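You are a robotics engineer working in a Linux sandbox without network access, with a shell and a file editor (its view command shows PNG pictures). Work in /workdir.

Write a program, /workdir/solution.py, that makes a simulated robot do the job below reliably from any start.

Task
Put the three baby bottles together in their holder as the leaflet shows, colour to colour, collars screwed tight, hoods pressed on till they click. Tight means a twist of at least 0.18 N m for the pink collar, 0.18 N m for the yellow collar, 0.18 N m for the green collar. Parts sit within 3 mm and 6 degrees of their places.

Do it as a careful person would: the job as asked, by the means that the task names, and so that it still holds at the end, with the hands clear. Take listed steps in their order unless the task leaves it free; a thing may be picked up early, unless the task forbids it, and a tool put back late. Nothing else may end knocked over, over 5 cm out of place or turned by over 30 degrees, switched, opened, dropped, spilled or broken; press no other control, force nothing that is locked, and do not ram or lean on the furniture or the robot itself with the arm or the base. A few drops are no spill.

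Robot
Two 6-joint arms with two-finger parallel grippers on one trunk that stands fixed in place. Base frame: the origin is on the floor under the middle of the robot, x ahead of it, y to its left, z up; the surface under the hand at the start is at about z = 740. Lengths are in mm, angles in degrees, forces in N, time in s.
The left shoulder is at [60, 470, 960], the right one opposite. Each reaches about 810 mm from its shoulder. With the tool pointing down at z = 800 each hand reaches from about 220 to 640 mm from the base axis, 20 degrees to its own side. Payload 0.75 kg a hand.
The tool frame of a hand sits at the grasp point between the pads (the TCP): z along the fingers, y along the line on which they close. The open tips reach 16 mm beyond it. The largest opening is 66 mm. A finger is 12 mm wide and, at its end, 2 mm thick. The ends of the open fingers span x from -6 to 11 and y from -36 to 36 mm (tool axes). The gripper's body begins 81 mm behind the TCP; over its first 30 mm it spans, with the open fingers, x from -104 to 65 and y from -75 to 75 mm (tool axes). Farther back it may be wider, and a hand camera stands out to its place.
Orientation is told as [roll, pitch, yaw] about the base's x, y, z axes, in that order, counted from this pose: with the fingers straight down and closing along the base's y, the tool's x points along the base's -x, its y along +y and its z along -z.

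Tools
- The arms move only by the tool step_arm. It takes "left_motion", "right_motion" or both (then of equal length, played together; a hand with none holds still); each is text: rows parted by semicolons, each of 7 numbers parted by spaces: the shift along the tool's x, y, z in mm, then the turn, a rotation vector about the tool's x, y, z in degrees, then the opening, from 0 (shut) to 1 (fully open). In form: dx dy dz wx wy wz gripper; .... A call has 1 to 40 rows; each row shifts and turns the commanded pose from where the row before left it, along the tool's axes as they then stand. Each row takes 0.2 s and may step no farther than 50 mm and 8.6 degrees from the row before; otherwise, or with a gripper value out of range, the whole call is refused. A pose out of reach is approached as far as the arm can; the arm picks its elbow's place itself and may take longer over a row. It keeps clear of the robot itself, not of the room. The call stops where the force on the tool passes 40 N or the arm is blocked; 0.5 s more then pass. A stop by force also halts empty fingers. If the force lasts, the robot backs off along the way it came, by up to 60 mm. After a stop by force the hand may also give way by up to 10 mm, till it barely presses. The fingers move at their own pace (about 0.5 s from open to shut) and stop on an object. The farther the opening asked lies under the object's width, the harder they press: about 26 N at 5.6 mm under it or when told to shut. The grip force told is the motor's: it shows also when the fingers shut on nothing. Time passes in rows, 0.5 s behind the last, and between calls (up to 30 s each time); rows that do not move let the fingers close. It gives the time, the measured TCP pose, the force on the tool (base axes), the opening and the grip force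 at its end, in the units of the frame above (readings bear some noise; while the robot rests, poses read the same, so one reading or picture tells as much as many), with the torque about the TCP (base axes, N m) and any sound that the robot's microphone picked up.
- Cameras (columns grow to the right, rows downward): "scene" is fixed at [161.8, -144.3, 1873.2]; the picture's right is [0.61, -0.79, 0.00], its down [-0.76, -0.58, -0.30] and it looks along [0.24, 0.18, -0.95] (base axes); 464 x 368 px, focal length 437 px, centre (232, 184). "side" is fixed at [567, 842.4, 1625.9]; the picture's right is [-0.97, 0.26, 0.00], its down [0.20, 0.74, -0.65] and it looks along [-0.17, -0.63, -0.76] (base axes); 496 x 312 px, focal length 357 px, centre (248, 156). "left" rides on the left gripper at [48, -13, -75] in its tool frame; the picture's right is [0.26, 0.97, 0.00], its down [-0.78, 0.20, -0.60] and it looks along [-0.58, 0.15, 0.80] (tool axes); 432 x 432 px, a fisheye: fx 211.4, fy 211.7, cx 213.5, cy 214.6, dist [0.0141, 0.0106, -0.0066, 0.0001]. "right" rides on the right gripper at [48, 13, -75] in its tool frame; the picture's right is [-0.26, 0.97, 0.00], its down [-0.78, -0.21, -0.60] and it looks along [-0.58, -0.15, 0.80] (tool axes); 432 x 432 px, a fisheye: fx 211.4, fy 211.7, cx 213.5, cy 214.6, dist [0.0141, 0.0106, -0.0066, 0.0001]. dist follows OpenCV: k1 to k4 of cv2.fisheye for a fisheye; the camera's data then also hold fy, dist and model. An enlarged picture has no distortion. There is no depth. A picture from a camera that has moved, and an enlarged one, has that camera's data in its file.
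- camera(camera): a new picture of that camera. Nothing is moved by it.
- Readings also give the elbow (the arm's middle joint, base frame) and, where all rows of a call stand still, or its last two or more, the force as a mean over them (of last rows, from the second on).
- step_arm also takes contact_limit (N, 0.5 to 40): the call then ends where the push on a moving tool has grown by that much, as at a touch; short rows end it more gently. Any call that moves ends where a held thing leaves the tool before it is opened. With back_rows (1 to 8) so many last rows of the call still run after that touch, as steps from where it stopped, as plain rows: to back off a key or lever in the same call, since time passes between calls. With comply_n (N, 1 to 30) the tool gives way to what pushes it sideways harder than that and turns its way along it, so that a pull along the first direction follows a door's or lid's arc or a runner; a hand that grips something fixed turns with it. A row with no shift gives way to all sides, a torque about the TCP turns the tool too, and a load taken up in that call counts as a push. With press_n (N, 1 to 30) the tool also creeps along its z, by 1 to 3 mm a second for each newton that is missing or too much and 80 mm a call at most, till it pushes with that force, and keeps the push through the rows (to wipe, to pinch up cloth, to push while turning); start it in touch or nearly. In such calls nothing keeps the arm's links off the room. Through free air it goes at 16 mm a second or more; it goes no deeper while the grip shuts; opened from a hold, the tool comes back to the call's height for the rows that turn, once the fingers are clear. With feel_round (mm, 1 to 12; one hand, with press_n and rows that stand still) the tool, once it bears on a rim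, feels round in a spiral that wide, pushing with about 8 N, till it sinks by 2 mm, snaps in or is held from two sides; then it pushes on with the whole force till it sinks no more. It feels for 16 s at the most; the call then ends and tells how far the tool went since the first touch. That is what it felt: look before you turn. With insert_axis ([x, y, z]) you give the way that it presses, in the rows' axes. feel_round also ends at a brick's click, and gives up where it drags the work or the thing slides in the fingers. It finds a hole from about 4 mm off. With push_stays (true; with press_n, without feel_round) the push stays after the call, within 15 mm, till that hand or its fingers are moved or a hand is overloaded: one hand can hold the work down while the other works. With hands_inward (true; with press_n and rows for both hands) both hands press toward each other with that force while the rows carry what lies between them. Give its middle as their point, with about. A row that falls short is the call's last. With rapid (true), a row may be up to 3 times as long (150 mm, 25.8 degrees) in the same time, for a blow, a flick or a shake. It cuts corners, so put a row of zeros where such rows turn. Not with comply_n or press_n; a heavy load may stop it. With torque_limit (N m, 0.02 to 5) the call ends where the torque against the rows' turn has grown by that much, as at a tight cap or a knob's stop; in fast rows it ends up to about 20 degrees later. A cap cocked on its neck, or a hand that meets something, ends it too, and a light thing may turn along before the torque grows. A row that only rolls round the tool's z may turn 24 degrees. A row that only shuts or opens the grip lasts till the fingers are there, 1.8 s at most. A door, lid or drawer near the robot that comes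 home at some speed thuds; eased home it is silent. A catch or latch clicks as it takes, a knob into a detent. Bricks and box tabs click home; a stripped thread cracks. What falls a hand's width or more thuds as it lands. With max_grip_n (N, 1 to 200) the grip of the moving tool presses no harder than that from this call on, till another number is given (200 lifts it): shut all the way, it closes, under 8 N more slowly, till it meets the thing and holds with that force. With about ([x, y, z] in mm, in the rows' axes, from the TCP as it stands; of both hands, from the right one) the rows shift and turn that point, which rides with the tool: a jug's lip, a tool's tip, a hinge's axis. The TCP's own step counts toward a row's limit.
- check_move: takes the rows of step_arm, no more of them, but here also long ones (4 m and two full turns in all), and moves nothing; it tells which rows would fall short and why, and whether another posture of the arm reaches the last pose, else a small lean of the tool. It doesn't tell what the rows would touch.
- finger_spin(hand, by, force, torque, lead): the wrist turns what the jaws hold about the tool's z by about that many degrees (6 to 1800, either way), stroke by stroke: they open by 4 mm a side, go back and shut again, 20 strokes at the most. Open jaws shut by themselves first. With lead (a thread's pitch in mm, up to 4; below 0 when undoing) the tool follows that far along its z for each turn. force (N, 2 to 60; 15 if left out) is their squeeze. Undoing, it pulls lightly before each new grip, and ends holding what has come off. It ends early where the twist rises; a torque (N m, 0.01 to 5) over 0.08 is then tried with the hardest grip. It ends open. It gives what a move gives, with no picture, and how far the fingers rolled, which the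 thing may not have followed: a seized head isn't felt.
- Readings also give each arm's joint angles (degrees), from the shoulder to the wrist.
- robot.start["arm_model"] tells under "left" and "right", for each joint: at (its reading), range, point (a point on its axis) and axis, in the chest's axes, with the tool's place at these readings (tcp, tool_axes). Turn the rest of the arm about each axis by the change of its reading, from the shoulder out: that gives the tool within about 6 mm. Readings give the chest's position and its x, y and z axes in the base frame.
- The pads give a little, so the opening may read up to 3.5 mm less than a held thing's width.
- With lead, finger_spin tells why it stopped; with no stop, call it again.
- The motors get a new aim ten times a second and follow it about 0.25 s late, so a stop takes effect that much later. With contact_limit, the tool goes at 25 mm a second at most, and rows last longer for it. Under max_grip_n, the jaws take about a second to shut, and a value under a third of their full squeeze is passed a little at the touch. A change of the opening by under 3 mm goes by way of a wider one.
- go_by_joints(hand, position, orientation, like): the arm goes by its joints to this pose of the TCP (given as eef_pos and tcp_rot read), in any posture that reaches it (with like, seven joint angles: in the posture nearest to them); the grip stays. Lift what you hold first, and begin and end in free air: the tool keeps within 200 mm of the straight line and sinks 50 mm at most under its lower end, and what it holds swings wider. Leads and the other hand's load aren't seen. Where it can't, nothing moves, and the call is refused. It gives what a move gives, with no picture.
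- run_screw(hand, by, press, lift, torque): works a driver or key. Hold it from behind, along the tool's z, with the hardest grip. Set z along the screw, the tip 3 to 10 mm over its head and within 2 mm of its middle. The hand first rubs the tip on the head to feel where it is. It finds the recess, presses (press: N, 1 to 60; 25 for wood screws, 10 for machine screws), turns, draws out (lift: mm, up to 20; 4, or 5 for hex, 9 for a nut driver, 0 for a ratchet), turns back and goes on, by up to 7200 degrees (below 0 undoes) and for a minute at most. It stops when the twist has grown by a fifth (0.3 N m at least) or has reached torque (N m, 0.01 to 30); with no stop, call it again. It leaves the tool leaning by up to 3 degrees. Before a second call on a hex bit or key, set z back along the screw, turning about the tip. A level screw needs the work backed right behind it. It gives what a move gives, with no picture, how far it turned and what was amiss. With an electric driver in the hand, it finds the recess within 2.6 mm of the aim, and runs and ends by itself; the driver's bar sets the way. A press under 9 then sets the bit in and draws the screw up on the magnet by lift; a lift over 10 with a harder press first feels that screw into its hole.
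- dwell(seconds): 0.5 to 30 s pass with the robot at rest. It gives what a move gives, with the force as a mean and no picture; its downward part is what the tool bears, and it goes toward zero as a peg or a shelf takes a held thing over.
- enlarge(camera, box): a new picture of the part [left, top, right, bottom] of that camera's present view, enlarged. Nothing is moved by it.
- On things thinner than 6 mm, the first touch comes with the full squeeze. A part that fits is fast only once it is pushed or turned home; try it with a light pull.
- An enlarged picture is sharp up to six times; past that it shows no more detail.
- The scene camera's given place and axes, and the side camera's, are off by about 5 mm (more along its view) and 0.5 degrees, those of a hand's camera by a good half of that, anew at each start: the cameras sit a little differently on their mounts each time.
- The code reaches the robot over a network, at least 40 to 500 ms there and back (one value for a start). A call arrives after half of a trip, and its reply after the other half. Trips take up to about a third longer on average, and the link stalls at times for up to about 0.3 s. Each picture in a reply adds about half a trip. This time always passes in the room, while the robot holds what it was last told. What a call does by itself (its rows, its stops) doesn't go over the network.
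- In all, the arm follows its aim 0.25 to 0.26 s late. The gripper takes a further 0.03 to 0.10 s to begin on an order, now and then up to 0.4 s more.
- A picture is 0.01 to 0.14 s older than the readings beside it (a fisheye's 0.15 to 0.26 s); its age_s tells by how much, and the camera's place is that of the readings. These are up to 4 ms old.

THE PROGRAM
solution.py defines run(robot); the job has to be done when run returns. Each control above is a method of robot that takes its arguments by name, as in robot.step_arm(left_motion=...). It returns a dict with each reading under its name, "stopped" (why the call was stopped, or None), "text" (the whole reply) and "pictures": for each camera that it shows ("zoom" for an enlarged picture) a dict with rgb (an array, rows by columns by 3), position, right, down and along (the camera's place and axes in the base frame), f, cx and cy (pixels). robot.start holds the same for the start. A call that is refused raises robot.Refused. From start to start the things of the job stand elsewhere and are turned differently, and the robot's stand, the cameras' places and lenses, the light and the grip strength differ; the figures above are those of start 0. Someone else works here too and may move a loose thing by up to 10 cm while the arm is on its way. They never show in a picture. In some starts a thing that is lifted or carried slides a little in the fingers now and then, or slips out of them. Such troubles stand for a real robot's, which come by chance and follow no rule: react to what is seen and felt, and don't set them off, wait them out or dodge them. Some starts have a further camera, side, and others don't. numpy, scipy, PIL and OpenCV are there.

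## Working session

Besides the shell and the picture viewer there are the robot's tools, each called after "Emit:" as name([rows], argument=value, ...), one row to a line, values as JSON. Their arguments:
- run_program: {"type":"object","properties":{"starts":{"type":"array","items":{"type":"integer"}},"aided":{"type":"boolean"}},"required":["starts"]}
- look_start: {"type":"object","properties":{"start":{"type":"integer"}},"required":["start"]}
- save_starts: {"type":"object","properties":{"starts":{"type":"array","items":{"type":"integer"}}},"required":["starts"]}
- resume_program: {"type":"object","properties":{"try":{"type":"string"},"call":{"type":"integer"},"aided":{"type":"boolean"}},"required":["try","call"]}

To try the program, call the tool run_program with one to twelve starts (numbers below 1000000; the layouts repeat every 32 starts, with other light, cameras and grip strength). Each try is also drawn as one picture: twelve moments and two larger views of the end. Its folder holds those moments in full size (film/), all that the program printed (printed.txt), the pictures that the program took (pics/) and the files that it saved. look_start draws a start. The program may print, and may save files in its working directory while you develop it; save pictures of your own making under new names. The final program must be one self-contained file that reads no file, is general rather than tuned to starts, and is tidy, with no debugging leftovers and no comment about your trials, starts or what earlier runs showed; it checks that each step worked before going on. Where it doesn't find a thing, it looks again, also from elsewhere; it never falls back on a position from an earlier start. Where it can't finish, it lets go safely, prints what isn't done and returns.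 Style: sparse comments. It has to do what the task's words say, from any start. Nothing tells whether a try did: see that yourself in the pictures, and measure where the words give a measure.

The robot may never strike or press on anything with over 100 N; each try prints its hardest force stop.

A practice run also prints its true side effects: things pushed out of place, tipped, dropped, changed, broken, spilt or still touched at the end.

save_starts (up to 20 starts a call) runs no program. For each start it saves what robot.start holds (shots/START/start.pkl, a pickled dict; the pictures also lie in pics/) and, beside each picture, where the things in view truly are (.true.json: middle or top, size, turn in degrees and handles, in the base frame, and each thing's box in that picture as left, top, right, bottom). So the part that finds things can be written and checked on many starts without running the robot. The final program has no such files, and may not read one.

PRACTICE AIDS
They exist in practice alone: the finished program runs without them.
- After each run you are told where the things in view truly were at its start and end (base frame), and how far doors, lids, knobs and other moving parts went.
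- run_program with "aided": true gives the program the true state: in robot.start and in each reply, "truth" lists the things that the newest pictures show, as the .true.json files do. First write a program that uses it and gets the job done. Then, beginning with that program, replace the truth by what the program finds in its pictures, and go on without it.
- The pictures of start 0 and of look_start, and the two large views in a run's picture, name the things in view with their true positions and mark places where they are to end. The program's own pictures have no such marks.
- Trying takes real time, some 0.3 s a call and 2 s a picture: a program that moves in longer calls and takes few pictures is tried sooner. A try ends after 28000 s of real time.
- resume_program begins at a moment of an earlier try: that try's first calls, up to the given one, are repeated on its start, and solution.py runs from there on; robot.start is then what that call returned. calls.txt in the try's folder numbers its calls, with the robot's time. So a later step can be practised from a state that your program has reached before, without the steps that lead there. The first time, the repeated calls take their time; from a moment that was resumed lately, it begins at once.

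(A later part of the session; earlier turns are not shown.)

```bash
cd /workdir; cat src/b_view.py src/b_w_find.py
```

```text
# ---------------------------------------------------------------- pictures

def likeness(c, tint):
    """How much RGB values (0 to 1) look like a tint, from 0 to 1."""
    R, G, B = c[..., 0], c[..., 1], c[..., 2]
    S = R + G + B + 0.06
    if tint == 'white':
        return ramp(np.ptp(c, axis=-1) / S, 0.23, 0.14) * ramp(S, 0.5, 0.9)
    if tint == 'wood':
        return ramp((R - B) / S, 0.12, 0.2)
    S = S * (1 - 0.5 * ramp(c.max(-1), 0.85, 1.0))  # colours fade where they are overexposed
    if tint == 'green':
        return ramp((G - np.maximum(R, B)) / S, 0.0, 0.06)
    if tint == 'blue':
        return ramp((B - R) / S, 0.13, 0.22)
    if tint == 'pink':
        return ramp((R - G) / S, 0.06, 0.12) * ramp((B - G) / (np.abs(R - G) + 0.02), -0.22, 0.03)
    if tint == 'yellow':
        return ramp((G - B) / S, 0.14, 0.21) * ramp((R - G) / S, -0.06, 0.0)
    if tint == 'amber':
        return ramp((G - B) / S, 0.12, 0.18) * ramp((R - G) / S, 0.02, 0.07) * ramp(R, 0.15, 0.35)
    return ramp(c.max(-1), 0.3, 0.18) * ramp(np.ptp(c, axis=-1), 0.09, 0.05)


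class View:
    """A picture with its camera, pinhole or fisheye."""

    def __init__(self, picture):
        self.rgb = picture['rgb'].astype(np.float32) / 255
        self.p = np.array(picture['position'], float)
        u, _, vt = np.linalg.svd(np.array([picture['right'], picture['down'], picture['along']], float).T)
        self.R = u @ vt
        self.dist = picture.get('dist')
        self.f = np.array([picture['f'], picture.get('fy', picture['f'])])
        self.c = np.array([picture['cx'], picture['cy']]) - (0.5 if self.dist is None else 0.0)
        self.placed, self.support = False, {}
        self.blind = np.zeros(self.rgb.shape[:2], np.uint8)
        if self.dist is not None:
            self.blind[:] = 1
            cv2.circle(self.blind, (int(self.c[0]), int(self.c[1])), int(self.f[0] * 1.08), 0, -1)

    def project(self, X):
        c = (X - self.p) @ self.R
        if self.dist is None:
            return c[..., :2] / np.maximum(c[..., 2:], 1e-3) * self.f + self.c
        r = norm(c[..., :2])[..., None] + 1e-9
        t = np.minimum(np.arctan2(r, c[..., 2:]), 1.6)
        return c[..., :2] / r * t * np.polyval([*self.dist[::-1], 1], t * t) * self.f + self.c

    def sees(self, uv):
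        h, w = self.blind.shape
        u, v = np.clip(uv[..., 0], 0, w - 1).astype(int), np.clip(uv[..., 1], 0, h - 1).astype(int)
        return (u > 2) & (v > 2) & (u < w - 4) & (v < h - 4) & (self.blind[v, u] == 0)

    def pixel_size(self, X):
        return norm(X - self.p) / self.f[0]

    def contour(self, rows):
        """Pixels and outward picture normals of outline rows."""
        X = rows[:, :3]
        uv = self.project(X)
        n = unit(self.project(X + 0.1 * unit(rows[:, 3:6])) - uv)[:, ::-1] * [1, -1]
        outward = self.project(X + 0.1 * unit(rows[:, 6:])) - uv
        return X, uv, n * np.sign(np.sum(n * outward, 1))[:, None]

    def outline(self, solid, others):
        step = max(1.2, 2.5 * self.pixel_size(solid.middle))
        rows = solid.shape.outline((self.p - solid.p) @ solid.R, step)
        rows = (rows.reshape(-1, 3) @ solid.R.T).reshape(-1, 9) + np.r_[solid.p, np.zeros(6)]
        rows = rows[self.sees(self.project(rows[:, :3]))]
        sight = unit(solid.middle - self.p)
        for other in [solid] + [o for o in others if o is not solid]:
            offset = other.middle - self.p
            if len(rows) and norm(np.cross(offset, sight)) < solid.shape.span * 1.6 + other.shape.span:
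                rows = rows[~other.hides(rows[:, :3], self.p)]
        return self.contour(rows)

    def edges(self, X, uv, n, tint, reach):
        """For each contour point: pixels to the nearest fitting edge, its strength, and pixels per mm."""
        s = np.arange(-reach - 2, reach + 2.01, 0.5)
        line = (uv[:, None] + s[None, :, None] * n[:, None]).astype(np.float32)
        c = np.clip(cv2.remap(self.rgb, line[..., 0], line[..., 1], cv2.INTER_CUBIC), 0, 1)
        s, inner, outer = s[4:-4], c[:, :-8], c[:, 8:]
        step = norm(c[:, 6:-2] - c[:, 2:-6])
        contrast = step / (0.15 + (inner + outer).mean(2))
        score = np.minimum(contrast, 0.5 + 0.1 * contrast) * np.exp(-0.5 * (s / reach) ** 2)
        glare = ramp(outer.sum(2) / (inner.sum(2) + 0.01), 0.9, 0.6) if tint == 'white' else 0
        score *= (0.05 + likeness(inner, tint)) * (1.15 - likeness(outer, tint) * (1 - glare))
        peak = (step[:, 1:-1] >= step[:, :-2]) & (step[:, 1:-1] > step[:, 2:])
        score = score[:, 1:-1] * peak
        k, i = np.arange(len(uv)), score.argmax(1)
        a, b, c = step[k, i], step[k, i + 1], step[k, i + 2]
        offset = s[i + 1] + 0.5 * np.clip(0.5 * (a - c) / (a - 2 * b + c - 1e-9), -0.5, 0.5)
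        slope = np.stack([np.sum((self.project(X + 0.05 * e) - uv) * n, 1) / 0.05 for e in np.eye(3)], 1)
        return offset, ramp(score[k, i], 0.02, 0.15), slope


def robust_step(J, offset, weight, information, pull, reach):
    """One Gauss-Newton step that discounts stray edges; gives the step, the information and the misfits."""
    x = np.zeros(J.shape[1])
    for scale in (reach, reach / 2, reach / 4):
        misfit = offset - J @ x
        w = weight / (1 + (misfit / max(scale, 0.8)) ** 2) ** 2
        H = J.T @ (J * w[:, None]) + information
        x = np.linalg.solve(H, J.T @ (w * offset) + pull)
    return x, H, offset - J @ x


def point_weight(count):
    """Errors along one outline are alike, so many points count for no more than a few dozen."""
    return min(1.0, 40 / count) / 0.4 ** 2


def fit(views, solid, others, shift, tilt=0.0, reaches=(8, 5, 3, 2, 2), pivot=None, frame=np.eye(3)):
    """Move a copy of solid onto its edges, about as far as shift (mm) and tilt (degrees) allow in frame's axes.

    Gives the copy and the share of its outline that lies on edges.
    """
    solid = solid.at(solid.p)
    pivot = solid.shape.height / 2 if pivot is None else pivot
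    information = block_diag(*(frame / (np.ones(3) * sigma + 1e-3) ** 2 @ frame.T for sigma in (shift, tilt)), 10.0)
    total, count = np.zeros(7), None
    for reach in reaches:
        centre = solid.p + solid.axis * pivot
        found = []
        for view in views:
            X, uv, n = view.outline(solid, others)
            if len(X) > 5:
                offset, strength, slope = view.edges(X, uv, n, solid.tint, reach)
                found.append(np.c_[slope, np.radians(np.cross(X - centre, slope)), np.ones(len(X)), offset, strength])
        if not found:
            return solid, 0.0
        J, offset, strength = np.split(np.vstack(found), [7, 8], axis=1)
        offset, strength, count = offset[:, 0], strength[:, 0], count or len(J)
        x, _, misfit = robust_step(J, offset, strength * point_weight(len(J)), information, -information @ total, reach)
        total[:6] += x[:6]
        solid.R = turn(x[3:6]) @ solid.R
        solid.p = centre + x[:3] - solid.axis * pivot
    return solid, np.sum(strength * (np.abs(misfit) < 1.2)) / max(count, len(J))


class Filter:
    """One Gaussian estimate of all calibrations and of the parts' places."""

    def __init__(self):
        self.x, self.P = np.zeros(0), np.zeros((0, 0))

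    def add(self, value, sigma):
        index = len(self.x) + np.arange(len(sigma))
        self.x = np.r_[self.x, np.zeros(len(sigma))]
        self.P = np.pad(self.P, (0, len(sigma)))
        self.reset(index, value, sigma)
        return index

    def reset(self, index, value, sigma):
        self.x[index] = value
        self.P[index, :] = self.P[:, index] = 0
        self.P[index, index] = np.square(sigma)

    def loosen(self, index, ways):
        """Admit unknown motion of the entries; each row of ways is one way of moving."""
        self.P[np.ix_(index, index)] += ways.T @ ways


# ---------------------------------------------------------------- finding things

CELL, TILES = 2.5, 3
AREA = np.stack(np.meshgrid(np.arange(190, 800, CELL), np.arange(-520, 880, CELL), [0.0], indexing='ij'), -1)[:, :, 0]
BAND_HUES = unit(np.array([[0.27, -0.22, -0.05], [0.18, 0.08, -0.26], [-0.15, 0.25, -0.10]]))


def sample(image, uv):
    uv = uv.astype(np.float32)
    return cv2.remap(image, uv[..., 0].copy(), uv[..., 1].copy(), cv2.INTER_LINEAR)


def stitch(whole, tiles):
    """One large picture from enlarged tiles, each brought to the exposure of the whole."""
    rgb = cv2.resize(whole['rgb'], None, fx=TILES, fy=TILES)
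    for tile in tiles:
        s = TILES * whole['f'] / tile['f']
        place = np.array([[s, 0, TILES * whole['cx'] - 0.5 - s * (tile['cx'] - 0.5)],
                          [0, s, TILES * whole['cy'] - 0.5 - s * (tile['cy'] - 0.5)]])
        coarse = cv2.warpAffine(rgb, place, tile['rgb'].shape[1::-1], flags=cv2.WARP_INVERSE_MAP)
        shares = np.linspace(2, 98, 25)
        curve = np.interp(np.arange(256), *(np.r_[0, np.percentile(image, shares), 255] for image in (tile['rgb'], coarse)))
        cv2.warpAffine(curve.astype(np.uint8)[tile['rgb']], place, rgb.shape[1::-1], rgb, borderMode=cv2.BORDER_TRANSPARENT)
    return dict(whole, rgb=rgb, f=TILES * whole['f'], cx=TILES * whole['cx'], cy=TILES * whole['cy'])


def from_above(view, image, z):
    uv = view.project(AREA + UP * z)
    return sample(image, uv) * view.sees(uv)


def disc(radius):
    size = 2 * int(radius / CELL) + 1
    kernel = cv2.getStructuringElement(cv2.MORPH_ELLIPSE, (size, size)).astype(np.float32)
    return kernel / kernel.sum()


def silhouette(view, solids, rim=0):
    mask, around = np.zeros_like(view.blind), heading(np.arange(0, 360, 20))
    for solid in solids:
        circles = [view.project(solid.p + (around * r + UP * z) @ solid.R.T) for r, z in solid.shape.profile]
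        for pair in zip(circles, circles[1:]):
            if view.sees(np.vstack(pair)).any():
                cv2.fillConvexPoly(mask, cv2.convexHull(np.round(np.vstack(pair).clip(-999, 9999)).astype(np.int32)), 1)
    return cv2.dilate(mask, np.ones((2 * rim + 1,) * 2, np.uint8)) > 0


def resting_poses(kind, fallen):
    """The turn of a part, and the height of its middle, in each way it can rest on the table."""
    shape = SHAPES[kind]
    if not fallen:
        return [(np.eye(3), shape.height / 2)]
    poses = []
    for lean in {'vent': (75, 162), 'teat': (111,), 'hood': (90, 180), 'collar': (90, 180), 'bottle': (90,)}[kind]:
        r, z = shape.profile.T
        height = np.max(r * np.sin(np.radians(lean)) + (shape.height / 2 - z) * np.cos(np.radians(lean)))
        poses += [(rot_z(a) @ rot_y(lean), height) for a in (range(0, 360, 20) if lean % 180 else (0,))]
    return poses


def slide(view, tinted, solid, reach=20.0):
    """Shift solid on the table to where its outline best parts the tint from the rest; gives that contrast."""
    X, uv, n = view.outline(solid, [])
    if len(X) < 12:
        return 0.0
    steps = np.arange(-reach, reach + 1, 2.5)
    shifts = np.array(list(itertools.product(steps, steps, [0.0])))
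    moved = view.project(solid.middle + shifts)[:, None] - view.project(solid.middle) + uv
    depth = max(1.2, 2.5 / view.pixel_size(solid.middle))
    inner, outer = sample(tinted, moved - depth * n), sample(tinted, moved + depth * n)
    contrast = ((inner - outer) / (inner + outer + 0.15)).mean(1)
    solid.p = solid.p + shifts[contrast.argmax()]
    return contrast.max()


def fullness(view, solid):
    """Near 1 where the solid's top is as open or as closed as its kind should be."""
    if solid.kind not in ('hood', 'collar') or solid.axis[2] < 0.8:
        return 1.0
    around, top = heading(np.arange(0, 360, 30)), solid.p + solid.axis * (solid.shape.height - 1)
    middle, rim = (np.percentile(sample(view.rgb, view.project(top + r * around)[None])[0].max(1), share)
                   for r, share in ((8, 25), (18.5, 60)))
    closed = ramp(middle / (rim + 0.01), 0.4, 0.7)
    return 0.3 + 0.7 * (closed if solid.kind == 'hood' else 1 - closed)


def candidates(view, kind, colour, known, fallen=False, level=TABLE):
    """Solids of this kind that the picture may show apart from the known ones, with their scores, best first."""
    shape = SHAPES[kind]
    model = Solid(kind, colour, np.zeros(3))
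    light = view.rgb.max(2) ** (2 if kind == 'bottle' else 1)
    tinted = likeness(view.rgb, model.tint) * light * ~silhouette(view, known, 1) * (view.blind == 0)
    poses = resting_poses(kind, fallen)
    plan = from_above(view, tinted, level + (poses[0][1] if fallen else 0.7 * shape.height))
    blobs = cv2.filter2D(plan, -1, disc(shape.radius)) - cv2.filter2D(plan, -1, disc(2 * shape.radius))
    peaks = np.argwhere((blobs > 0.025) & (blobs == ndimage.maximum_filter(blobs, int(2 * shape.radius / CELL))))
    found = []
    for i, j in sorted(peaks, key=lambda k: -blobs[tuple(k)])[:6 if fallen else 24]:
        guesses = [model.at(AREA[i, j] + UP * (level + z) - R[:, 2] * shape.height / 2, R) for R, z in poses]
        contrasts = [slide(view, tinted, guess, 30 if fallen else 20) for guess in guesses]
        for k in np.argsort(contrasts)[::-1][:3]:
            if contrasts[k] > 0.12:
                solid, support = fit([view], guesses[k], known, [4, 4, 0.5], [1, 1, 10] if fallen else 0, (4, 3, 2, 2))
                found.append((support * np.sqrt(max(slide(view, tinted, solid, 0), 0)) * fullness(view, solid), solid))
    return sorted(found, key=lambda item: -item[0])


def apart(a, b):
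    return norm(a.middle - b.middle) > 0.85 * (a.shape.radius + b.shape.radius)


def find_holder(view, known):
    """The three rings, as a row."""
    rings = [candidates(view, 'ring', colour, known)[:3] for colour in COLOURS]
    best = 0.0, []
    for row in itertools.product(*rings):
        a, b, c = sorted((ring.p for _, ring in row), key=lambda p: norm(p - sum(ring.p for _, ring in row) / 3))
        if abs(norm(b - c) - 2 * RING_PITCH) < 12 and norm((b + c) / 2 - a) < 8:
            best = max(best, (sum(score for score, _ in row), [ring for _, ring in row]), key=lambda item: item[0])
    return best[1]


def find_parts(view, wanted, known, fallen=False, least=0.4):
    """Solids for as many of the wanted (kind, colour) pairs as the picture shows."""
    wanted, found = list(wanted), []
    offers = [(score * (0.8 if lying else 1), solid) for key in sorted(set(wanted), key=str)
              for lying in {False, fallen} for score, solid in candidates(view, *key, known, lying)]
    for score, solid in sorted(offers, key=lambda item: -item[0]):
        if score > least and (solid.kind, solid.colour) in wanted and all(apart(solid, other) for other in found + known):
            wanted.remove((solid.kind, solid.colour))
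            found.append(solid)
    return found


def band_votes(view, bottle, others):
    """How much the bottle's band looks like each colour, set against the white wall below it."""
    eye = (view.p - bottle.p) @ bottle.R
    around = heading(bearing(eye) + np.arange(-45, 46, 5)) * bottle.shape.radius
    band, wall = (bottle.p + (around + UP * z) @ bottle.R.T for z in (68.5, 52))
    clear = view.sees(view.project(band)) & view.sees(view.project(wall))
    for other in others:
        if other is not bottle:
            clear &= ~other.hides(band, view.p) & ~other.hides(wall, view.p)
    band, wall = (sample(view.rgb, view.project(X)[None])[0] for X in (band, wall))
    hue = band / (band.sum(1, keepdims=True) + 0.05) - wall / (wall.sum(1, keepdims=True) + 0.05)
    hue = (hue - hue.mean(1, keepdims=True))[clear & (wall.sum(1) > 0.5)]
    return (ramp(norm(hue), 0.02, 0.15)[:, None] * ramp(unit(hue) @ BAND_HUES.T, 0.6, 0.95)).sum(0) / len(around)
```

```bash
cd /workdir; cat src/d_world.py
```

```text
# ---------------------------------------------------------------- what stands where

class Part(Solid):
    """A solid whose place is part of the estimate; it is lost, loose, held or fitted."""

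    def __init__(self, estimate, kind, colour=None):
        self.estimate, self.index = estimate, estimate.add(0, [1, 1, 1])
        super().__init__(kind, colour, np.zeros(3))
        self.state, self.votes, self.missed, self.failures, self.examined = 'lost', np.zeros(3), 0, 0, False

    @property
    def p(self):
        return self.estimate.x[self.index]

    @p.setter
    def p(self, value):
        self.estimate.x[self.index] = value

    def put(self, solid, sigma, state='loose'):
        self.R, self.state = solid.R, state
        self.estimate.reset(self.index, solid.p, sigma)

    def __str__(self):
        return ' '.join(filter(None, (self.colour, self.kind)))


class FixedCamera:
    def __init__(self, picture, estimate):
        view = View(picture)
        self.p, self.R = view.p, view.R
        self.index = estimate.add(0, [6, 6, 9, 0.5, 0.5, 0.5])

    def camera(self, k):
        return self.p + k[:3], turn(k[3:]) @ self.R, np.eye(6)

    def doubt(self):
        return 0.5


def cell_of(X):
    return tuple(np.clip((X[..., k] - AREA[0, 0, k]) / CELL + 0.5, 0, AREA.shape[k] - 1).astype(int) for k in (0, 1))


def widened(height, radius):
    return cv2.dilate(height, (disc(radius) > 0).astype(np.uint8))


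class Clutter:
    """Unknown things on the table: the columns in front of which most pictures show no bare wood."""
    LEVELS = np.array([5, 16, 35, 55, 70, 100, 150, 220, 330])

    def __init__(self):
        self.points = AREA[::2, ::2] + UP * (TABLE + self.LEVELS[:-1, None, None, None])
        self.covered, self.seen = np.zeros((2, *self.points.shape[:3]), np.float32)

    def add(self, view, known, plate):
        bare = likeness(cv2.blur(view.rgb, (3, 3)), 'wood')
        free = ((view.blind == 0) & ~silhouette(view, known + plate, 2)).astype(np.float32)
        for k, points in enumerate(self.points):
            uv = view.project(points)
            weight = sample(free, uv) * view.sees(uv) * ramp(view.pixel_size(points), 3.5, 1.5)
            self.covered[k] += weight * (1 - sample(bare, uv))
            self.seen[k] += weight
        for solid in known + plate:
            if solid.p[2] < TABLE + 5:
                self.covered[:, norm((self.points[0] - solid.middle)[..., :2]) < solid.shape.radius + 8] = 0

    def height(self):
        filled = [cv2.morphologyEx(cv2.medianBlur(level.astype(np.uint8), 3), cv2.MORPH_CLOSE, np.ones((7, 7), np.uint8))
                  for level in self.covered > 0.75 * self.seen + 0.05]
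        count = np.cumprod(filled, 0).sum(0)
        height = (TABLE + self.LEVELS[count] * (count > 0)).astype(np.float32)
        return cv2.resize(height, AREA.shape[1::-1], interpolation=cv2.INTER_NEAREST)


class Ground:
    """Heights of all that stands on the table, for a hand that comes from above."""

    def __init__(self, solids, clutter):
        height = np.full(AREA.shape[:2], TABLE, np.float32)
        for solid in solids:
            X = solid.skin()
            np.maximum.at(height, cell_of(X), X[:, 2])
        self.tight, self.near, self.wide = (widened(height, radius) for radius in (2.5, 8, 22))
        self.clutter, self.near_clutter = clutter, widened(clutter, 12)

    @staticmethod
    def depth(height, X):
        """How far the lowest of each set of points lies under the heights."""
        return (height[cell_of(X)] - X[..., 2]).max(-1)

    def cost(self, X):
        tight, near, wide, clutter, near_clutter = (
            self.depth(height, X) for height in (self.tight, self.near, self.wide, self.clutter, self.near_clutter))
        return (100 * ramp(tight, -1.5, 2) + 4 * ramp(near, -2, 6) + ramp(wide, -2, 15)
                + 36 * ramp(clutter, 0, 90) + 6 * ramp(near_clutter, 0, 60))


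class World:
    def __init__(self, robot):
        self.robot, self.estimate, self.clutter = robot, Filter(), Clutter()
        self.arms = [Arm(robot, side, self.estimate) for side in ('left', 'right')]
        self.scene = FixedCamera(robot.start['pictures']['scene'], self.estimate)
        self.stacks = [[Part(self.estimate, 'ring', colour)] for colour in COLOURS]
        self.parts = [stack[0] for stack in self.stacks]
        self.parts += [Part(self.estimate, kind, colour if kind in ('collar', 'hood') else None)
                       for kind in ORDER for colour in COLOURS]

    def having(self, *states):
        return [part for part in self.parts if part.state in states]

    def standing(self):
        return self.having('loose', 'fitted')

    def plate(self):
        """The holder's base, as discs along its length and at its corners."""
        rings = [stack[0].p * [1, 1, 0] + UP * TABLE for stack in self.stacks if stack[0].state == 'fitted']
        if not rings:
            return []
        centre, along = np.mean(rings, 0), unit(max((a - b for a in rings for b in rings), key=norm))
        return [Solid('plate', None, centre + along * a + np.cross(UP, along) * b) for a in np.linspace(-115, 115, 9) for b in (-28, 28)]

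    def ground(self, without=(), added=()):
        solids = [part for part in self.standing() if part not in without]
        return Ground(solids + self.plate() + list(added), self.clutter.height())

    def finished(self):
        """The bottles as they will stand in the end."""
        return [Solid(kind, None, stack[0].p + UP * SEATS[kind].height) for stack in self.stacks for kind in ('bottle', 'hood')]

    def loosen(self, parts, together, each=0.0):
        """Admit that these parts may have been pushed sideways."""
        if parts:
            level = np.eye(3)[:2]
            ways = np.vstack([np.tile(level * together, len(parts)), block_diag(*[level * each] * len(parts))])
            self.estimate.loosen(np.concatenate([part.index for part in parts]), ways)

    def place_view(self, view, source):
        view.p, view.R, _ = source.camera(self.estimate.x[source.index])

    def find_fingers(self, arm, view):
        """Calibrate the camera's place on the gripper by the fingertips in its picture."""
        estimate, index = self.estimate, arm.index[14:20]
        before, information = estimate.x.copy(), np.linalg.inv(estimate.P)
        for reach in (14, 10, 7, 5, 3, 2, 2):
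            self.place_view(view, arm)
            p, R = arm.pose()
            rows = (finger_edges(arm.width).reshape(-1, 3) @ R.T).reshape(-1, 9) + np.r_[p, np.zeros(6)]
            X, uv, n = view.contour(rows)
            offset, strength, slope = view.edges(X, uv, n, 'black', reach)
            J = np.zeros((len(X), len(before)))
            J[:, index] = -np.c_[slope @ R, np.radians(np.cross(X - view.p, slope)) @ R]
            x, H, misfit = robust_step(J, offset, strength * 0.5, information, information @ (before - estimate.x), reach)
            estimate.x += x
        support = np.mean(strength * (np.abs(misfit) < 1.2))
        note('fingers', arm.side, round(support, 2), np.round(estimate.x[index], 2))  #DBG
        if support > 0.55:
            estimate.P = np.linalg.inv(H)
        else:
            estimate.x[:] = before
        return support > 0.55

    def rough_turn(self, view, parts):
        """The turn of the camera that best lays the coloured parts over their colours."""
        spots = {'ring': (31, 37), 'collar': (19, 24), 'hood': (15, 35), 'vent': (13, 62)}
        best = np.zeros(3)
        around = heading(np.arange(0, 360, 45))
        marks = [(part.tint, part.p + (around * spots[part.kind][0] + UP * spots[part.kind][1]) @ part.R.T)
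                 for part in parts if part.kind in spots]
        maps = {tint: cv2.GaussianBlur(likeness(view.rgb, tint), (0, 0), 2) for tint, _ in marks}
        for step, count in ((1.5, 6), (0.5, 3)):
            turns = best + step * np.array(list(itertools.product(range(-count, count + 1), repeat=3)))
            back, score = turn(-turns), -0.01 * norm(turns) ** 2
            for tint, X in marks:
                uv = view.project(np.einsum('kij,nj->kni', back, X - view.p) + view.p).astype(np.float32)
                score = score + cv2.remap(maps[tint], uv[..., 0].copy(), uv[..., 1].copy(), cv2.INTER_LINEAR).sum(1)
            best = turns[np.argmax(score)]
        return best

    def adjust(self, view, source, parts, others, reaches, first_turn):
        """Fit the estimate to the parts' edges in one picture; gives the information and each part's support."""
        estimate, size = self.estimate, len(self.estimate.x)
        before = estimate.x.copy()
        information = np.zeros((size + 6 + len(parts),) * 2)
        information[:size, :size] = np.linalg.inv(estimate.P)
        extra = np.arange(size, len(information))
        play = CAMERA_PLAY if isinstance(source, Arm) else CAMERA_PLAY / 4
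        information[extra, extra] = 1 / np.r_[play, np.full(len(parts), 0.3)] ** 2
        wobble = np.r_[np.zeros(3), first_turn]
        for reach in reaches:
            eye, R, ways = source.camera(estimate.x[source.index])
            view.p, view.R = eye + wobble[:3], turn(wobble[3:]) @ R
            blocks, owners = [], []
            for i, part in enumerate(parts):
                X, uv, n = view.outline(part, others)
                if len(X) >= 12:
                    offset, strength, slope = view.edges(X, uv, n, part.tint, reach)
                    J = np.zeros((len(X), len(information)))
                    J[:, size:size + 6] = -np.c_[slope, np.radians(np.cross(X - view.p, slope))]
                    J[:, source.index] = J[:, size:size + 6] @ ways
                    J[:, part.index], J[:, size + 6 + i] = slope, 1
                    blocks.append(np.c_[J, offset, strength, strength * point_weight(len(X))])
                    owners += [i] * len(X)
            if not blocks:
                return None, {}
            rows, owners = np.vstack(blocks), np.array(owners)
            pull = information @ np.r_[before - estimate.x, -wobble, np.zeros(len(parts))]
            x, H, misfit = robust_step(rows[:, :-3], rows[:, -3], rows[:, -1], information, pull, reach)
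            estimate.x += x[:size]
            wobble += x[size:size + 6]
        eye, R, _ = source.camera(estimate.x[source.index])
        view.p, view.R = eye + wobble[:3], turn(wobble[3:]) @ R
        on_edge = rows[:, -2] * (np.abs(misfit) < 1.2)
        return H, {parts[i]: on_edge[owners == i].mean() for i in set(owners)}

    def observe(self, view, source, hiding=()):
        """Update the estimate from one picture, and note in it how well it bears out each part."""
        estimate, doubt = self.estimate, source.doubt()
        self.place_view(view, source)
        others = self.standing() + list(hiding)
        parts = [part for part in self.standing() if view.pixel_size(part.middle) < 3.6]
        first_turn = self.rough_turn(view, parts) if doubt > 1.2 else np.zeros(3)
        reaches = (9, 7, 5, 3, 2, 2) if doubt > 0.4 else (6, 4, 2, 2)
        before, view.placed, view.support = estimate.x.copy(), doubt < 0.6, {}
        for _ in range(3):
            H, support = self.adjust(view, source, parts, others, reaches, first_turn)
            view.support.update(support)
            parts = [part for part in support if support[part] > 0.4]
            if len(parts) == len(support) and len(parts) >= (4 if doubt > 1.2 else 1):
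                estimate.P, view.placed = np.linalg.inv(H)[:len(before), :len(before)], True
                break
            estimate.x[:] = before
        else:
            self.place_view(view, source)
        note('seen', round(doubt, 2), view.placed, ' '.join('%s%s:%d' % ((k.colour or ' ')[0], k.kind[0], v * 100) for k, v in view.support.items()))  #DBG

    def in_plain_view(self, view, part, hiding):
        if view.pixel_size(part.middle) > 1.5:
            return False
        whole = part.shape.outline((view.p - part.p) @ part.R, max(1.2, 2.5 * view.pixel_size(part.middle)))
        return len(view.outline(part, self.standing() + hiding)[0]) > 0.6 * len(whole)

    def search(self, view, source, hiding=(), fallen=False, least=0.42):
        """Look for the lost parts in a picture."""
        lost = [part for part in self.having('lost') if part.kind != 'ring']
        found = find_parts(view, [(part.kind, part.colour) for part in lost], self.standing() + list(hiding), fallen, least)
        for solid in found:
            part = min((part for part in self.having('lost') if (part.kind, part.colour) == (solid.kind, solid.colour)),
                       key=lambda part: norm(part.p - solid.p))
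            part.put(solid, [12, 12, 3 if solid.lean > 20 else 0.8])
            part.votes, part.examined, part.shunned = np.zeros(3), solid.lean < 20, ()
            note('found', part, part.p, round(part.lean))  #DBG
        if found:
            self.observe(view, source, hiding)

    def digest(self, view, source, hiding):
        self.observe(view, source, hiding)
        if not view.placed:
            return
        missed = [part for part in self.having('loose') if view.support.get(part, 1) < 0.25 and self.in_plain_view(view, part, hiding)]
        for part in missed:
            note('missed', part, part.p, part.missed)  #DBG
            part.state, part.missed = 'lost', part.missed + 1
        self.search(view, source, hiding)
        for part in self.parts:
            if part in missed and part.missed < 2:
                part.state = 'loose'
            if view.support.get(part, 0) > 0.4:
                part.missed = 0
        self.clutter.add(view, self.standing() + hiding, self.plate())
        for part in self.having('loose'):
            if part.kind == 'bottle' and view.support.get(part, 0) > 0.4:
                part.votes += band_votes(view, part, self.standing() + hiding)

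    def find_held(self, arm, view):
        """See how the held part lies in the fingers; it may have slid."""
        options = dict(pivot=GRIPS[arm.held.kind].height, frame=arm.pose()[1])
        firm, support = fit([view], arm.load(), self.standing(), [1.5, 0.5, 1], [0.7, 1, 0.7], (6, 4, 2, 2), **options)
        slid, better = fit([view], arm.load(), self.standing(), [6, 0.7, 6], [1.5, 8, 1.5], (16, 12, 8, 5, 3, 2, 2), **options)
        note('held %.2f %.2f' % (support, better), firm.p - arm.load().p, turn_of(align(arm.load().axis, firm.axis)), slid.p - firm.p, turn_of(align(firm.axis, slid.axis)))  #DBG
        if max(support, better) > 0.3:
            arm.set_hold(slid if better > support + 0.05 else firm)
        return arm.load()

    def look(self, arm):
        view = View(self.robot.camera(camera=arm.side)['pictures'][arm.side])
        arm.knows_fingers = arm.knows_fingers or (not arm.held and self.find_fingers(arm, view))
        self.place_view(view, arm)
        arm.cover(view)
        self.digest(view, arm, [self.find_held(arm, view)] if arm.held else [])
        sketch(view, self.standing() + ([arm.load()] if arm.held else []), arm.side)  #DBG
        return view

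    def look_from_above(self):
        """Take in the whole table with the scene camera."""
        whole = self.robot.camera(camera='scene')['pictures']['scene']
        rows, columns = (np.linspace(0, size, TILES + 1).astype(int).tolist() for size in whole['rgb'].shape[:2])
        boxes = [[columns[j], rows[i], columns[j + 1], rows[i + 1]] for i in range(TILES) for j in range(TILES)]
        view = View(stitch(whole, [self.robot.enlarge(camera='scene', box=box)['pictures']['zoom'] for box in boxes]))
        hiding = [arm.load() for arm in self.arms if arm.held]
        self.observe(view, self.scene, hiding)
        self.follow_holder(view, self.scene)
        for part in self.having('loose'):
            if view.support.get(part, 1) < 0.3:
                part.state = 'lost'
        self.search(view, self.scene, hiding, fallen=True, least=0.3)
        sketch(view, self.standing(), 'scene', 1)  #DBG
        return view

    def follow_holder(self, view, source):
        """Find the holder if it isn't where it was thought to be, and take its bottles along."""
        if all(stack[0].state == 'fitted' and view.support.get(stack[0], 1) > 0.3 for stack in self.stacks):
            return
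        for stack, ring in zip(self.stacks, find_holder(view, self.having('loose'))):
            shift = (ring.p - stack[0].p) * [1, 1, 0]
            for part in stack:
                part.put(ring if part is stack[0] else part.at(part.p + shift), [1, 1, 0.4], 'fitted')
            self.loosen(stack, 12)
        self.observe(view, source)
```

```bash
cd /workdir; cat src/e_plan.py; cat dev/dbg.py dev/main_dbg.py dev/sum.py dev/tr.sh dev/replay.py
```

```text
# ---------------------------------------------------------------- planning

TILTS = np.array([0, 6, 12, 18, 24, 30, 36, 41, 46, 51, 56, 62, -25, -37, -45, -53, -62])
HEADINGS = np.arange(0, 360, 12)
IMPOSSIBLE = 60.0
Move = namedtuple('Move', 'cost arm tilt spot')


def tool(tilt, way):
    """The tool's turn with the fingers leaning by tilt toward the heading way, the camera behind them."""
    return rot_z(way) @ rot_y(-np.asarray(tilt, float)) @ DOWN


def pad(kind):
    """The point of the tool that goes to a part's grip."""
    return np.array([TIP_X, 0, TIP_Z - GRIPS[kind].depth])


def tilt_in_hand(arm):
    """Which of the tilts brings the held part nearest to upright."""
    return np.argmax(tool(TILTS, 0)[:, 2] @ arm.hold[1][:, 2])


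def toe(kind, tilt):
    """How much higher a leaning hand grips, so that its fingertips' corners stay off a teat's flange."""
    return 4 * abs(np.sin(np.radians(tilt))) * (kind == 'teat')


def opening(kind):
    return min(OPEN, 2 * GRIPS[kind].radius + 18)


def grip_point(solid):
    return solid.p + solid.axis * GRIPS[solid.kind].height


def strain(arm, p, R):
    """How awkward poses are for the arm."""
    q = arm.joints_for(p, R)
    margin = np.minimum(q - JOINT_LO, JOINT_HI - q).min(-1)
    return (100 * (margin < 1) + 3 * ramp(margin, 14, 1) ** 2 + (q[..., 3] / 50) ** 2 + 0.6 * (q[..., 5] / 120) ** 2
            + (angle(R[..., 2], -UP) / 24) ** 2)


def grasps(arm, solid, ground, lift):
    """Tool turns for holding solid, by tilt and heading, and their costs; the hand must be free to rise by lift."""
    frame = solid.R
    if solid.lean > 20:
        frame = rot_z(bearing(solid.axis)) @ rot_y(solid.lean)
    R = frame @ tool(TILTS[:, None], HEADINGS)
    p = grip_point(solid) - R @ pad(solid.kind)
    cost = np.maximum(strain(arm, p, R), strain(arm, p + UP * lift, R)) + 1.5 * (TILTS[:, None] < 0)
    cost += 100 * (np.abs(R[..., 2, 1]) > 0.1 + np.sin(np.radians(solid.lean)) * (solid.lean < 20))
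    for failed in solid.shunned:
        cost += 15 * ramp(np.sum(R * failed, (-1, -2)), 2.8, 3)
    fit_for = cost < IMPOSSIBLE
    cost[fit_for] += ground.cost(p[fit_for, None] + hand_points(opening(solid.kind)) @ np.swapaxes(R[fit_for], -1, -2))
    return R, cost


def approach_height(solid):
    """How far over its grasp the hand stands clear of a part."""
    return max(solid.skin(3)[:, 2].max() + 18, TABLE + 60) - grip_point(solid)[2] + GRIPS[solid.kind].depth


def seated(part, stack):
    """The part as it is to sit on the stack."""
    return Solid(part.kind, part.colour, np.r_[centre_of(stack), TABLE + SEATS[part.kind].height])


def centre_of(stack):
    return np.mean([part.p[:2] for part in stack[{1: 0, 2: 1, 3: 1, 4: 1, 5: 4}[len(stack)]:]], 0)


def column(world, part):
    """The part and all that is under it."""
    return [other for other in world.standing() if norm(other.p[:2] - part.p[:2]) < 15]


class Planner:
    """Chooses arms and tilts; a part keeps its tilt in the hand, so taking and putting it share one."""

    def __init__(self, world):
        self.world, self.known = world, {}

    def by_tilt(self, solid, lift, ground):
        return np.array([grasps(arm, solid, ground, lift)[1].min(1) for arm in self.world.arms])

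    def taking(self, part):
        if part not in self.known:
            self.known[part] = self.by_tilt(part, 15, self.world.ground(column(self.world, part)))
        return self.known[part]

    def putting(self, part, stack):
        key = part.kind, stack[0]
            cost = self.by_tilt(seated(part, stack), SEATS[part.kind].clear + 6, self.world.ground(stack))
            self.known[key] = cost + 100 * (TILTS < 0)

    def best(self, cost, spot=None):
        side, tilt = np.unravel_index(cost.argmin(), cost.shape)
        return Move(cost[side, tilt], self.world.arms[side], tilt, spot)

    def direct(self, part, stack):
        return self.best(self.taking(part) + self.putting(part, stack))

    def spots(self, part):
        """Free places on the table, those nearest to both shoulders first, with the costs of holding the part there."""
        ground = self.world.ground([part], self.world.finished())
        free = widened(np.maximum(ground.tight, ground.clutter), part.shape.radius + 22) < TABLE + 1
        places = AREA[::10, ::10][free[::10, ::10] & (AREA[::10, ::10, 0] > 270)] + UP * TABLE
        far = np.max([norm(places - arm.shoulder) for arm in self.world.arms], 0)
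        for place in places[np.argsort(far)[:20]]:
            solid = Solid(part.kind, part.colour, place)
            yield solid, self.by_tilt(solid, 15, ground)

    def aside(self, part):
        """The move that brings a part to a free place."""
        moves = [self.best(self.taking(part) + cost, solid) for solid, cost in self.spots(part)]
        return min(moves, key=lambda move: move.cost, default=Move(np.inf, None, None, None))

    def shut_in_later(self):
        """The loose parts that will be hard to get at once the bottles stand in the holder, and those in their way."""
        loose = self.world.having('loose')
        for part in loose:
            earlier = [other for other in loose if ORDER.index(other.kind) < ORDER.index(part.kind)]
            if part.kind != 'bottle' and min(norm(part.p - stack[0].p) for stack in self.world.stacks) < 260:
                later = self.by_tilt(part, 15, self.world.ground(earlier + [part], self.world.finished())).min()
                if later > 20:
                    yield from self.in_the_way(part)
                if later > self.taking(part).min() + 10:
                    yield part

    def in_the_way(self, part):
        """The loose parts without which this one would be much easier to get at."""
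        for other in self.world.having('loose'):
            if self.taking(part).min() > 20 and other is not part and norm(other.p - part.p) < 200:
                if self.by_tilt(part, 15, self.world.ground([part, other])).min() < self.taking(part).min() - 15:
                    yield other

    def next_move(self, part, stack):
        """The move onto the stack, or first to a place on the table from where that goes better."""
        move = self.direct(part, stack)
        detour = 12 if part.kind == 'vent' else 2.5
        if move.cost > self.taking(part).min() + self.putting(part, stack).min() + detour:
            for solid, cost in self.spots(part):
                first = self.best(self.taking(part) + cost, solid)
                total = first.cost + (cost + self.putting(part, stack)).min() + detour
                if total < move.cost:
                    move = first._replace(cost=total)
        return move


def raised(arm, p, R, z):
    """The pose lifted to the height z, and leaning outward as far as the arm's reach then needs."""
    p = np.r_[p[:2], max(z, p[2])]
    across = heading(bearing(p - arm.shoulder) - 90)
    leans = turn(across * np.array([0, 4, 8, 12, 17, 22, 28, 35, 45, -10, -20])[:, None]) @ R
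    margins = arm.margin(p, leans)
    return p, leans[np.argmax(np.minimum(margins, 4))]


def route(arm, p, R, ground):
    """Joint positions that lead up, over all that stands in between, and down to a pose."""
    start = arm.pose()
    points = hand_points(arm.width)
    if arm.held:
        points = np.vstack([points, (arm.load().skin(25) - start[0]) @ start[1]])
    for z in np.arange(min(start[0][2], p[2]), 1100, 15):
        first, last = raised(arm, *start, z), raised(arm, p, R, z)
        across = arm.swing(arm.joints_for(*first), arm.joints_for(*last))
        X = np.array([at + points @ turned.T for at, turned in map(arm.pose_at, across)])
        if ground.depth(ground.wide, X).max() < -12 and X[..., 2].min() > TABLE + 75:
            break
    up = arm.line(*first) if norm(first[0] - start[0]) > 1 else []
    down = arm.line(p, R, start=last) if norm(last[0] - p) > 1 else []
    return up + across + down


import pickle, time
LOG = []
_f = open('trace.txt', 'w')
np.set_printoptions(precision=1, suppress=True, linewidth=200)
def note(*a):
    print('[%d]' % Tap.n, *a, file=_f, flush=True)
class Tap:
    n = 0
    truth = None
    replay = None
    def __init__(self, robot):
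        self._r = robot; self.start = robot.start; self.Refused = robot.Refused; self._old = []
        if Tap.replay:
            with open('/workdir/runs/%s/log.pkl' % Tap.replay[0], 'rb') as f:
                self._old = [pickle.load(f) for _ in range(Tap.replay[1] + 1)]
            self.start = self._old.pop(0)[2]
        Tap.truth = self.start.get('truth')
        self._log = open('log.pkl', 'wb'); pickle.dump(('start', {}, self.start), self._log)
    def __getattr__(self, name):
        def call(**k):
            if self._old:
                n0, k0, r = self._old.pop(0); assert n0 == name, (n0, name, Tap.n)
            else:
                r = getattr(self._r, name)(**k)
            Tap.n += 1
            if r.get('truth'): Tap.truth = r['truth']
            pickle.dump((name, k, r), self._log); self._log.flush()
            odd = [l for l in r['text'].split('\n') if not l.startswith(('t:', 'left_', 'right_', 'chest', 'left joints', 'right joints', 'taken', 'stops so far')) and 'it has an f' not in l]
            if odd: note('  >>', name, ' | '.join(odd))
            return r
        return call
def true_solids(truth=None):
    out = []
    for t in truth or Tap.truth:
        n = t['name']; c = np.array(t['centre'], float); col = n.replace('-', ' ').split()[0]
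        if 'holder' in n:
            out += [Solid('ring', col, c - [0, 0, 19] + heading(t['yaw']) * k * RING_PITCH) for col, k in (('pink', -1), ('yellow', 0), ('green', 1))]
            continue
        kind = ([k for k in SHAPES if k in n and k != 'plate'] or [None])[0]
        if kind is None or 'brush' in n or 'rack' in n: continue
        s = Solid(kind, col if col in COLOURS else None, c - UP * SHAPES[kind].height / 2); s.tilt = t['tilt']; s.yaw = t['yaw']; out.append(s)
    for s in out:
        if abs(s.p[2] - TABLE) < 0.8: s.p[2] = TABLE
    return out
def truth_near(p, r=45):
    return ' '.join('%s(%d %d %d y%d t%d)' % (t['name'].split()[-1][:3], *t['centre'][:2], t['foot_top_z'][0], t['yaw'], t['tilt']) for t in Tap.truth or [] if norm(np.array(t['centre'][:2]) - p[:2]) < r)
def sketch(view, solids, name, scale=2):
    if Tap.replay and Tap.n <= Tap.replay[1]: return
    im = cv2.resize((view.rgb[..., ::-1] ** 0.8 * 255).astype(np.uint8), None, fx=scale, fy=scale, interpolation=cv2.INTER_CUBIC)
    b = cv2.resize(view.blind, None, fx=scale, fy=scale, interpolation=cv2.INTER_NEAREST)
    im[cv2.morphologyEx(b, cv2.MORPH_GRADIENT, np.ones((2, 2))) > 0] = (90, 0, 90)
    for s in solids:
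        for u in view.outline(s, solids)[1]:
            cv2.circle(im, tuple(np.round((u + 0.5) * scale - 0.5).astype(int)), 1, (255, 255, 0) if s.kind != 'vent' else (0, 0, 255), -1)
    cv2.imwrite('v%04d_%s.jpg' % (Tap.n, name.replace(' ', '_')), im)


def run(robot):
    import traceback
    try:
        Job(Tap(robot)).run()
    except Exception as e:
        note('CRASH', traceback.format_exc())
        print('CRASH', repr(e)[:200])
# sum.py runs...: one compact line per event
import sys,re
def nums(s): return [float(x) for x in re.findall(r'-?\d+\.?\d*(?:e-?\d+)?',s)]
mode=sys.argv[1]
for run in sys.argv[2:]:
    out=[]; F=0
    for l in open('/workdir/runs/%s/trace.txt'%run):
        m=re.match(r'\[(\d+)\] +(.*)',l)
        if not m: continue
        n,l=m.groups(); w=l.split()
        if w[0] in('TROUBLE','CHANGED','CRASH'): out.append('\n  !%s %s\n  '%(n,' '.join(w[1:])[:70]))
        if 'p' in mode:
            if w[0]=='PUT': out.append('| %s:%s%s'%(n,[x for x in w if x in('bottle','vent','teat','collar','hood')][0][0],w[w.index('tilt')+1]))
            if w[0]=='down':
                v=nums(l); out.append('ok' if v[2]<2.8 and (not out[-1].startswith('(') ) and 'h' not in out[-1] or 'snap' in l else '(%.1f %.1f %.0f F%d)'%(*v[:3],v[5]))
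            if w[0]=='held':
                v=nums(l)
                if v[1]>v[0]+.05 or max(v[:2])<.4: out.append('SLID%s[%.2f %.2f %.1fmm %.0f°]'%(n,v[0],v[1],sum(x*x for x in v[8:11])**.5,sum(x*x for x in v[11:14])**.5))
        if 's' in mode:
            if w[0]=='STROKE': out.append(('\n  ' if 'SEEN' in out[-1:] or not any(w[1] in o for o in out) else '')+('%s %s:'%(n,w[1]) if not any(w[1] in o for o in out) else '')+'|t%s'%w[w.index('tilt')+1]); F=0
            if w[0]=='collar' and w[1]=='grip':
                y=dict((k,int(v)) for k,v in re.findall(r'(\w+)\(\S+ \S+ \S+ y(-?\d+)',l)); out.append('w%.0f'%float(w[2])+(' d%d'%((y['col']-y['bot'])%360) if 'col' in y and 'bot' in y else ''))
            if w[0]=='pressed': F=nums(l); 
            if w[0]=='twist':
                v=nums(l.split('stopped')[0]); out.append(('P%d/%d '%(F[0],F[3]) if F else '')+'%d°F%dT%d%s'%(v[1],v[4],v[7],' TQ' if 'torque' in l else ' FORCE' if 'force' in l else ' STOP' if 'stopped' in l else ''))
            if w[0]=='inspect' and w[2]=='collar':
                y=dict((k,int(v)) for k,v in re.findall(r'(\w+)\(\S+ \S+ \S+ y(-?\d+)',l))
                if any(w[1] in o for o in out) and 'col' in y and 'bot' in y: out.append('=d%d'%((y['col']-y['bot'])%360))
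    print(run,*out)
#!/bin/bash
# tr.sh run [pattern]: condensed trace
grep -E "${2:-TAKE|PUT|STROKE|grip|down|inspect|twist|pressed|TROUBLE|CHANGED|lost|>>|held}" /workdir/runs/$1/trace.txt | sed -E 's/ +/ /g; s/\[ /[/g; s/ \]/]/g' | cut -c1-${3:-170}
# exec this; replay(run, n) runs the present src on the log's first n calls and gives the Job
exec(open('/workdir/dev/lib.py').read())
class End(BaseException): pass
class Log:
    Refused=type("Refused",(Exception,),{})
    def __init__(s,L,n): s.start=L[0][2]; s.L=L[1:n+1]
    def __getattr__(s,name):
        def call(**k):
            if not s.L or s.L[0][0]!=name: raise End
            Tap.n+=1; r=s.L.pop(0)[2]; Tap.truth=r.get('truth') or Tap.truth; return r
        return call
_sketch=sketch; sketch=lambda *a:None
def replay(run,n):
    Tap.n=0; job=Job(Log(load(run),n))
    try: job.run()
    except End: pass
    print('replayed to',Tap.n); return job
def ground_picture(w):
    g=w.ground(); return np.dstack([g.clutter-740,(g.clutter-740)*3,(g.tight-740)*3]).clip(0,255)[::-1,::-1].astype(np.uint8)
```

```bash
cd /workdir; for r in runs/025_*; do echo $r $(ls -t $r/v*.jpg | wc -l) $(tail -1 $r/calls.txt | cut -c1-80) ; done; ls -la --time-style=full-iso runs/025_start33 | head -12; cat dev/lib.py | head -30; grep -nE "held|PUT|TAKE|down|grip|TROUBLE" runs/025_start33/trace.txt | sed -E 's/ +/ /g; s/\[ /[/g; s/ \]/]/g' | awk -F'[][]' '$2>=640 && $2<=720' | cut -c1-170
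```

```text
runs/025_start33 178 969 1633.9 s step_arm
runs/025_start34 128 616 1180.7 s step_arm
runs/025_start37 128 616 1182.3 s step_arm
runs/025_start39 142 739 1577.6 s step_arm
runs/025_start41 124 587 1217.3 s step_arm
runs/025_start42 109 478 1073.0 s step_arm
total 154608
drwxr-xr-x  4 agent agent     12288 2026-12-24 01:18:13.538127004 +0000 .
drwxr-xr-x 50 agent agent      4096 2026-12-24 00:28:14.041983609 +0000 ..
-rw-r--r--  1 agent agent     20211 1970-01-01 00:00:00.000000000 +0000 calls.txt
drwxr-xr-x  2 agent agent      4096 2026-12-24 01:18:13.454127000 +0000 film
-rw-r--r--  1 agent agent   1384828 1970-01-01 00:00:00.000000000 +0000 film.png
-rw-r--r--  1 agent agent 123850173 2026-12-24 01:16:43.014529416 +0000 log.pkl
drwxr-xr-x  2 agent agent     20480 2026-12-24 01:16:32.069488927 +0000 pics
-rw-r--r--  1 agent agent       227 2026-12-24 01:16:43.014529416 +0000 printed.txt
-rw-r--r--  1 agent agent     89587 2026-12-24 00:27:29.828975254 +0000 solution.py
-rw-r--r--  1 agent agent     48370 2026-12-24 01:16:32.746122185 +0000 trace.txt
-rw-r--r--  1 agent agent    423980 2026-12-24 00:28:15.105983660 +0000 v0013_scene.jpg
import sys, pickle, os
os.chdir('/tmp')
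src = ''.join(open('/workdir/src/' + f).read() for f in sorted(os.listdir('/workdir/src')) if f.endswith('.py'))
exec(src + open('/workdir/dev/dbg.py').read())
os.chdir('/workdir')
def load(run):
    L = []
    with open('/workdir/runs/%s/log.pkl' % run, 'rb') as f:
        try:
            while 1: L.append(pickle.load(f))
        except EOFError: pass
    return L
class Fake:
    def __init__(self, start): self.start = start
def first_mosaic(L):
    whole=[r['pictures']['scene'] for n,k,r in L if n=='camera' and k['camera']=='scene'][0]
    return View(stitch(whole,[r['pictures']['zoom'] for n,k,r in L if n=='enlarge'][:9]))
503:[646] TAKE pink hood [351. 220. 740.1] 0 left tilt 0 way 312 cost 0.0
509:[653] grip 50.4 [-1. -0.3 -0.6] hoo(353 223 740 y146 t0)
510:[654] PUT pink hood [522.4 263.5 862.5] tilt 0 way 336 cost 0.0
511:[656] held 0.47 0.35 [-2.8 0.8 1.] [0.6 1.1 -0.] [-1.6 1.3 0.3] [2.7 3.5 -0.]
513:[658] held 0.43 0.46 [-0.6 -0.3 0.4] [-0.4 0.5 0.] [-0.6 0.5 -0.9] [1.4 6.6 -0.1]
516:[660] down [2.4 0.6 7.7] [0.2 0.1 13.3] 
517:[663] held 0.48 0.49 [-1.3 -0.3 0.9] [-0.9 0.6 0.] [-0.2 -0.4 0.2] [-1.2 -0. 0.]
520:[665] down [1.3 -1.6 7.9] [1.5 -1.5 13.5] 
521:[668] held 0.43 0.46 [-1.5 0.2 1.1] [-0.5 0.4 0.] [-0.4 -0.2 -0.5] [-0.1 3.5 -0.]
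524:[670] down [1.3 -2.2 9.] [4.5 -2.2 15.6] 
525:[673] held 0.44 0.45 [-1.1 -0.2 0.7] [-0.4 0.3 0.] [-0.2 0. -0.5] [-0. 2.7 -0.]
528:[677] down [0.6 -2.8 10.] [1.7 -1.8 16.] 
529:[680] held 0.41 0.39 [0.8 0.2 -0.4] [0.6 0.1 0.] [-0.4 0.9 -0.8] [1.5 7.5 0.1]
532:[683] down [2.2 -3.1 9.] [1.4 -1.8 16.2] 
533:[686] held 0.44 0.45 [0.4 0.3 -0.2] [0.5 0.3 0.] [-0. 0.3 -0.6] [0.9 2.9 0.]
536:[689] down [1.8 0.1 10.2] [7.6 -4.7 7.1] 
537:[692] held 0.37 0.47 [-0.8 -0.7 0.3] [-1. 0.3 -0.] [-0.4 -1.6 0.9] [-3.3 -2.9 0.1]
540:[697] down [1.3 -3.1 10.9] [1.4 -1.8 20.3] 
541:[698] TROUBLE the pink hood would not go down
543:[711] PUT pink hood [522.9 263.9 862.5] tilt 0 way 336 cost 0.0
544:[713] held 0.26 0.20 [-0.2 0.4 0.2] [0.1 -0. 0.] [-1.2 0.2 0.7] [-0.6 0.7 -0.]
546:[715] held 0.33 0.30 [-0.7 0.8 0.4] [0.7 0.9 0.] [-0.1 0.2 -0.6] [0.6 3.2 0.]
549:[720] down [2. -2.4 11.9] [6.4 -4.4 10.3] 
```

```bash
cd /workdir; ls runs/025_start33/ | grep -E "v06[4-9]|v07[0-2]" | tr '\n' ' '
```

```text
v0646_left.jpg v0648_left.jpg v0652_left.jpg v0656_left.jpg v0658_left.jpg v0663_left.jpg v0668_left.jpg v0673_left.jpg v0680_left.jpg v0686_left.jpg v0692_left.jpg v0711_scene.jpg v0713_left.jpg v0715_left.jpg v0723_left.jpg 
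```

```bash
cd /workdir; cat dev/mont.py; python3 dev/mont.py 2 800 runs/025_start33/v0652_left.jpg runs/025_start33/v0656_left.jpg runs/025_start33/v0658_left.jpg runs/025_start33/v0686_left.jpg
```

```text
import sys,cv2,numpy as np,os
def mont(files,out='/tmp/m.png',cols=4,h=432):
    ims=[]
    im=cv2.imread(files[0]); H=int(np.ceil(h*im.shape[0]/im.shape[1]))
    for f in files:
        im=cv2.imread(f); s=min(h/im.shape[1],H/im.shape[0]); im=cv2.resize(im,None,fx=s,fy=s,interpolation=cv2.INTER_CUBIC if s>1 else cv2.INTER_AREA)[:H,:h]
        c=np.zeros((H,h,3),np.uint8); c[:im.shape[0],:im.shape[1]]=im
        cv2.putText(c,os.path.basename(f)[:-4],(3,14),0,0.5,(0,255,255),1); ims.append(c)
    cols=min(cols,len(ims))
    while len(ims)%cols: ims.append(np.zeros((H,h,3),np.uint8))
    cv2.imwrite(out,np.vstack([np.hstack(ims[i:i+cols]) for i in range(0,len(ims),cols)]))
if __name__=='__main__':
    mont(sys.argv[3:],cols=int(sys.argv[1]),h=int(sys.argv[2]))
```

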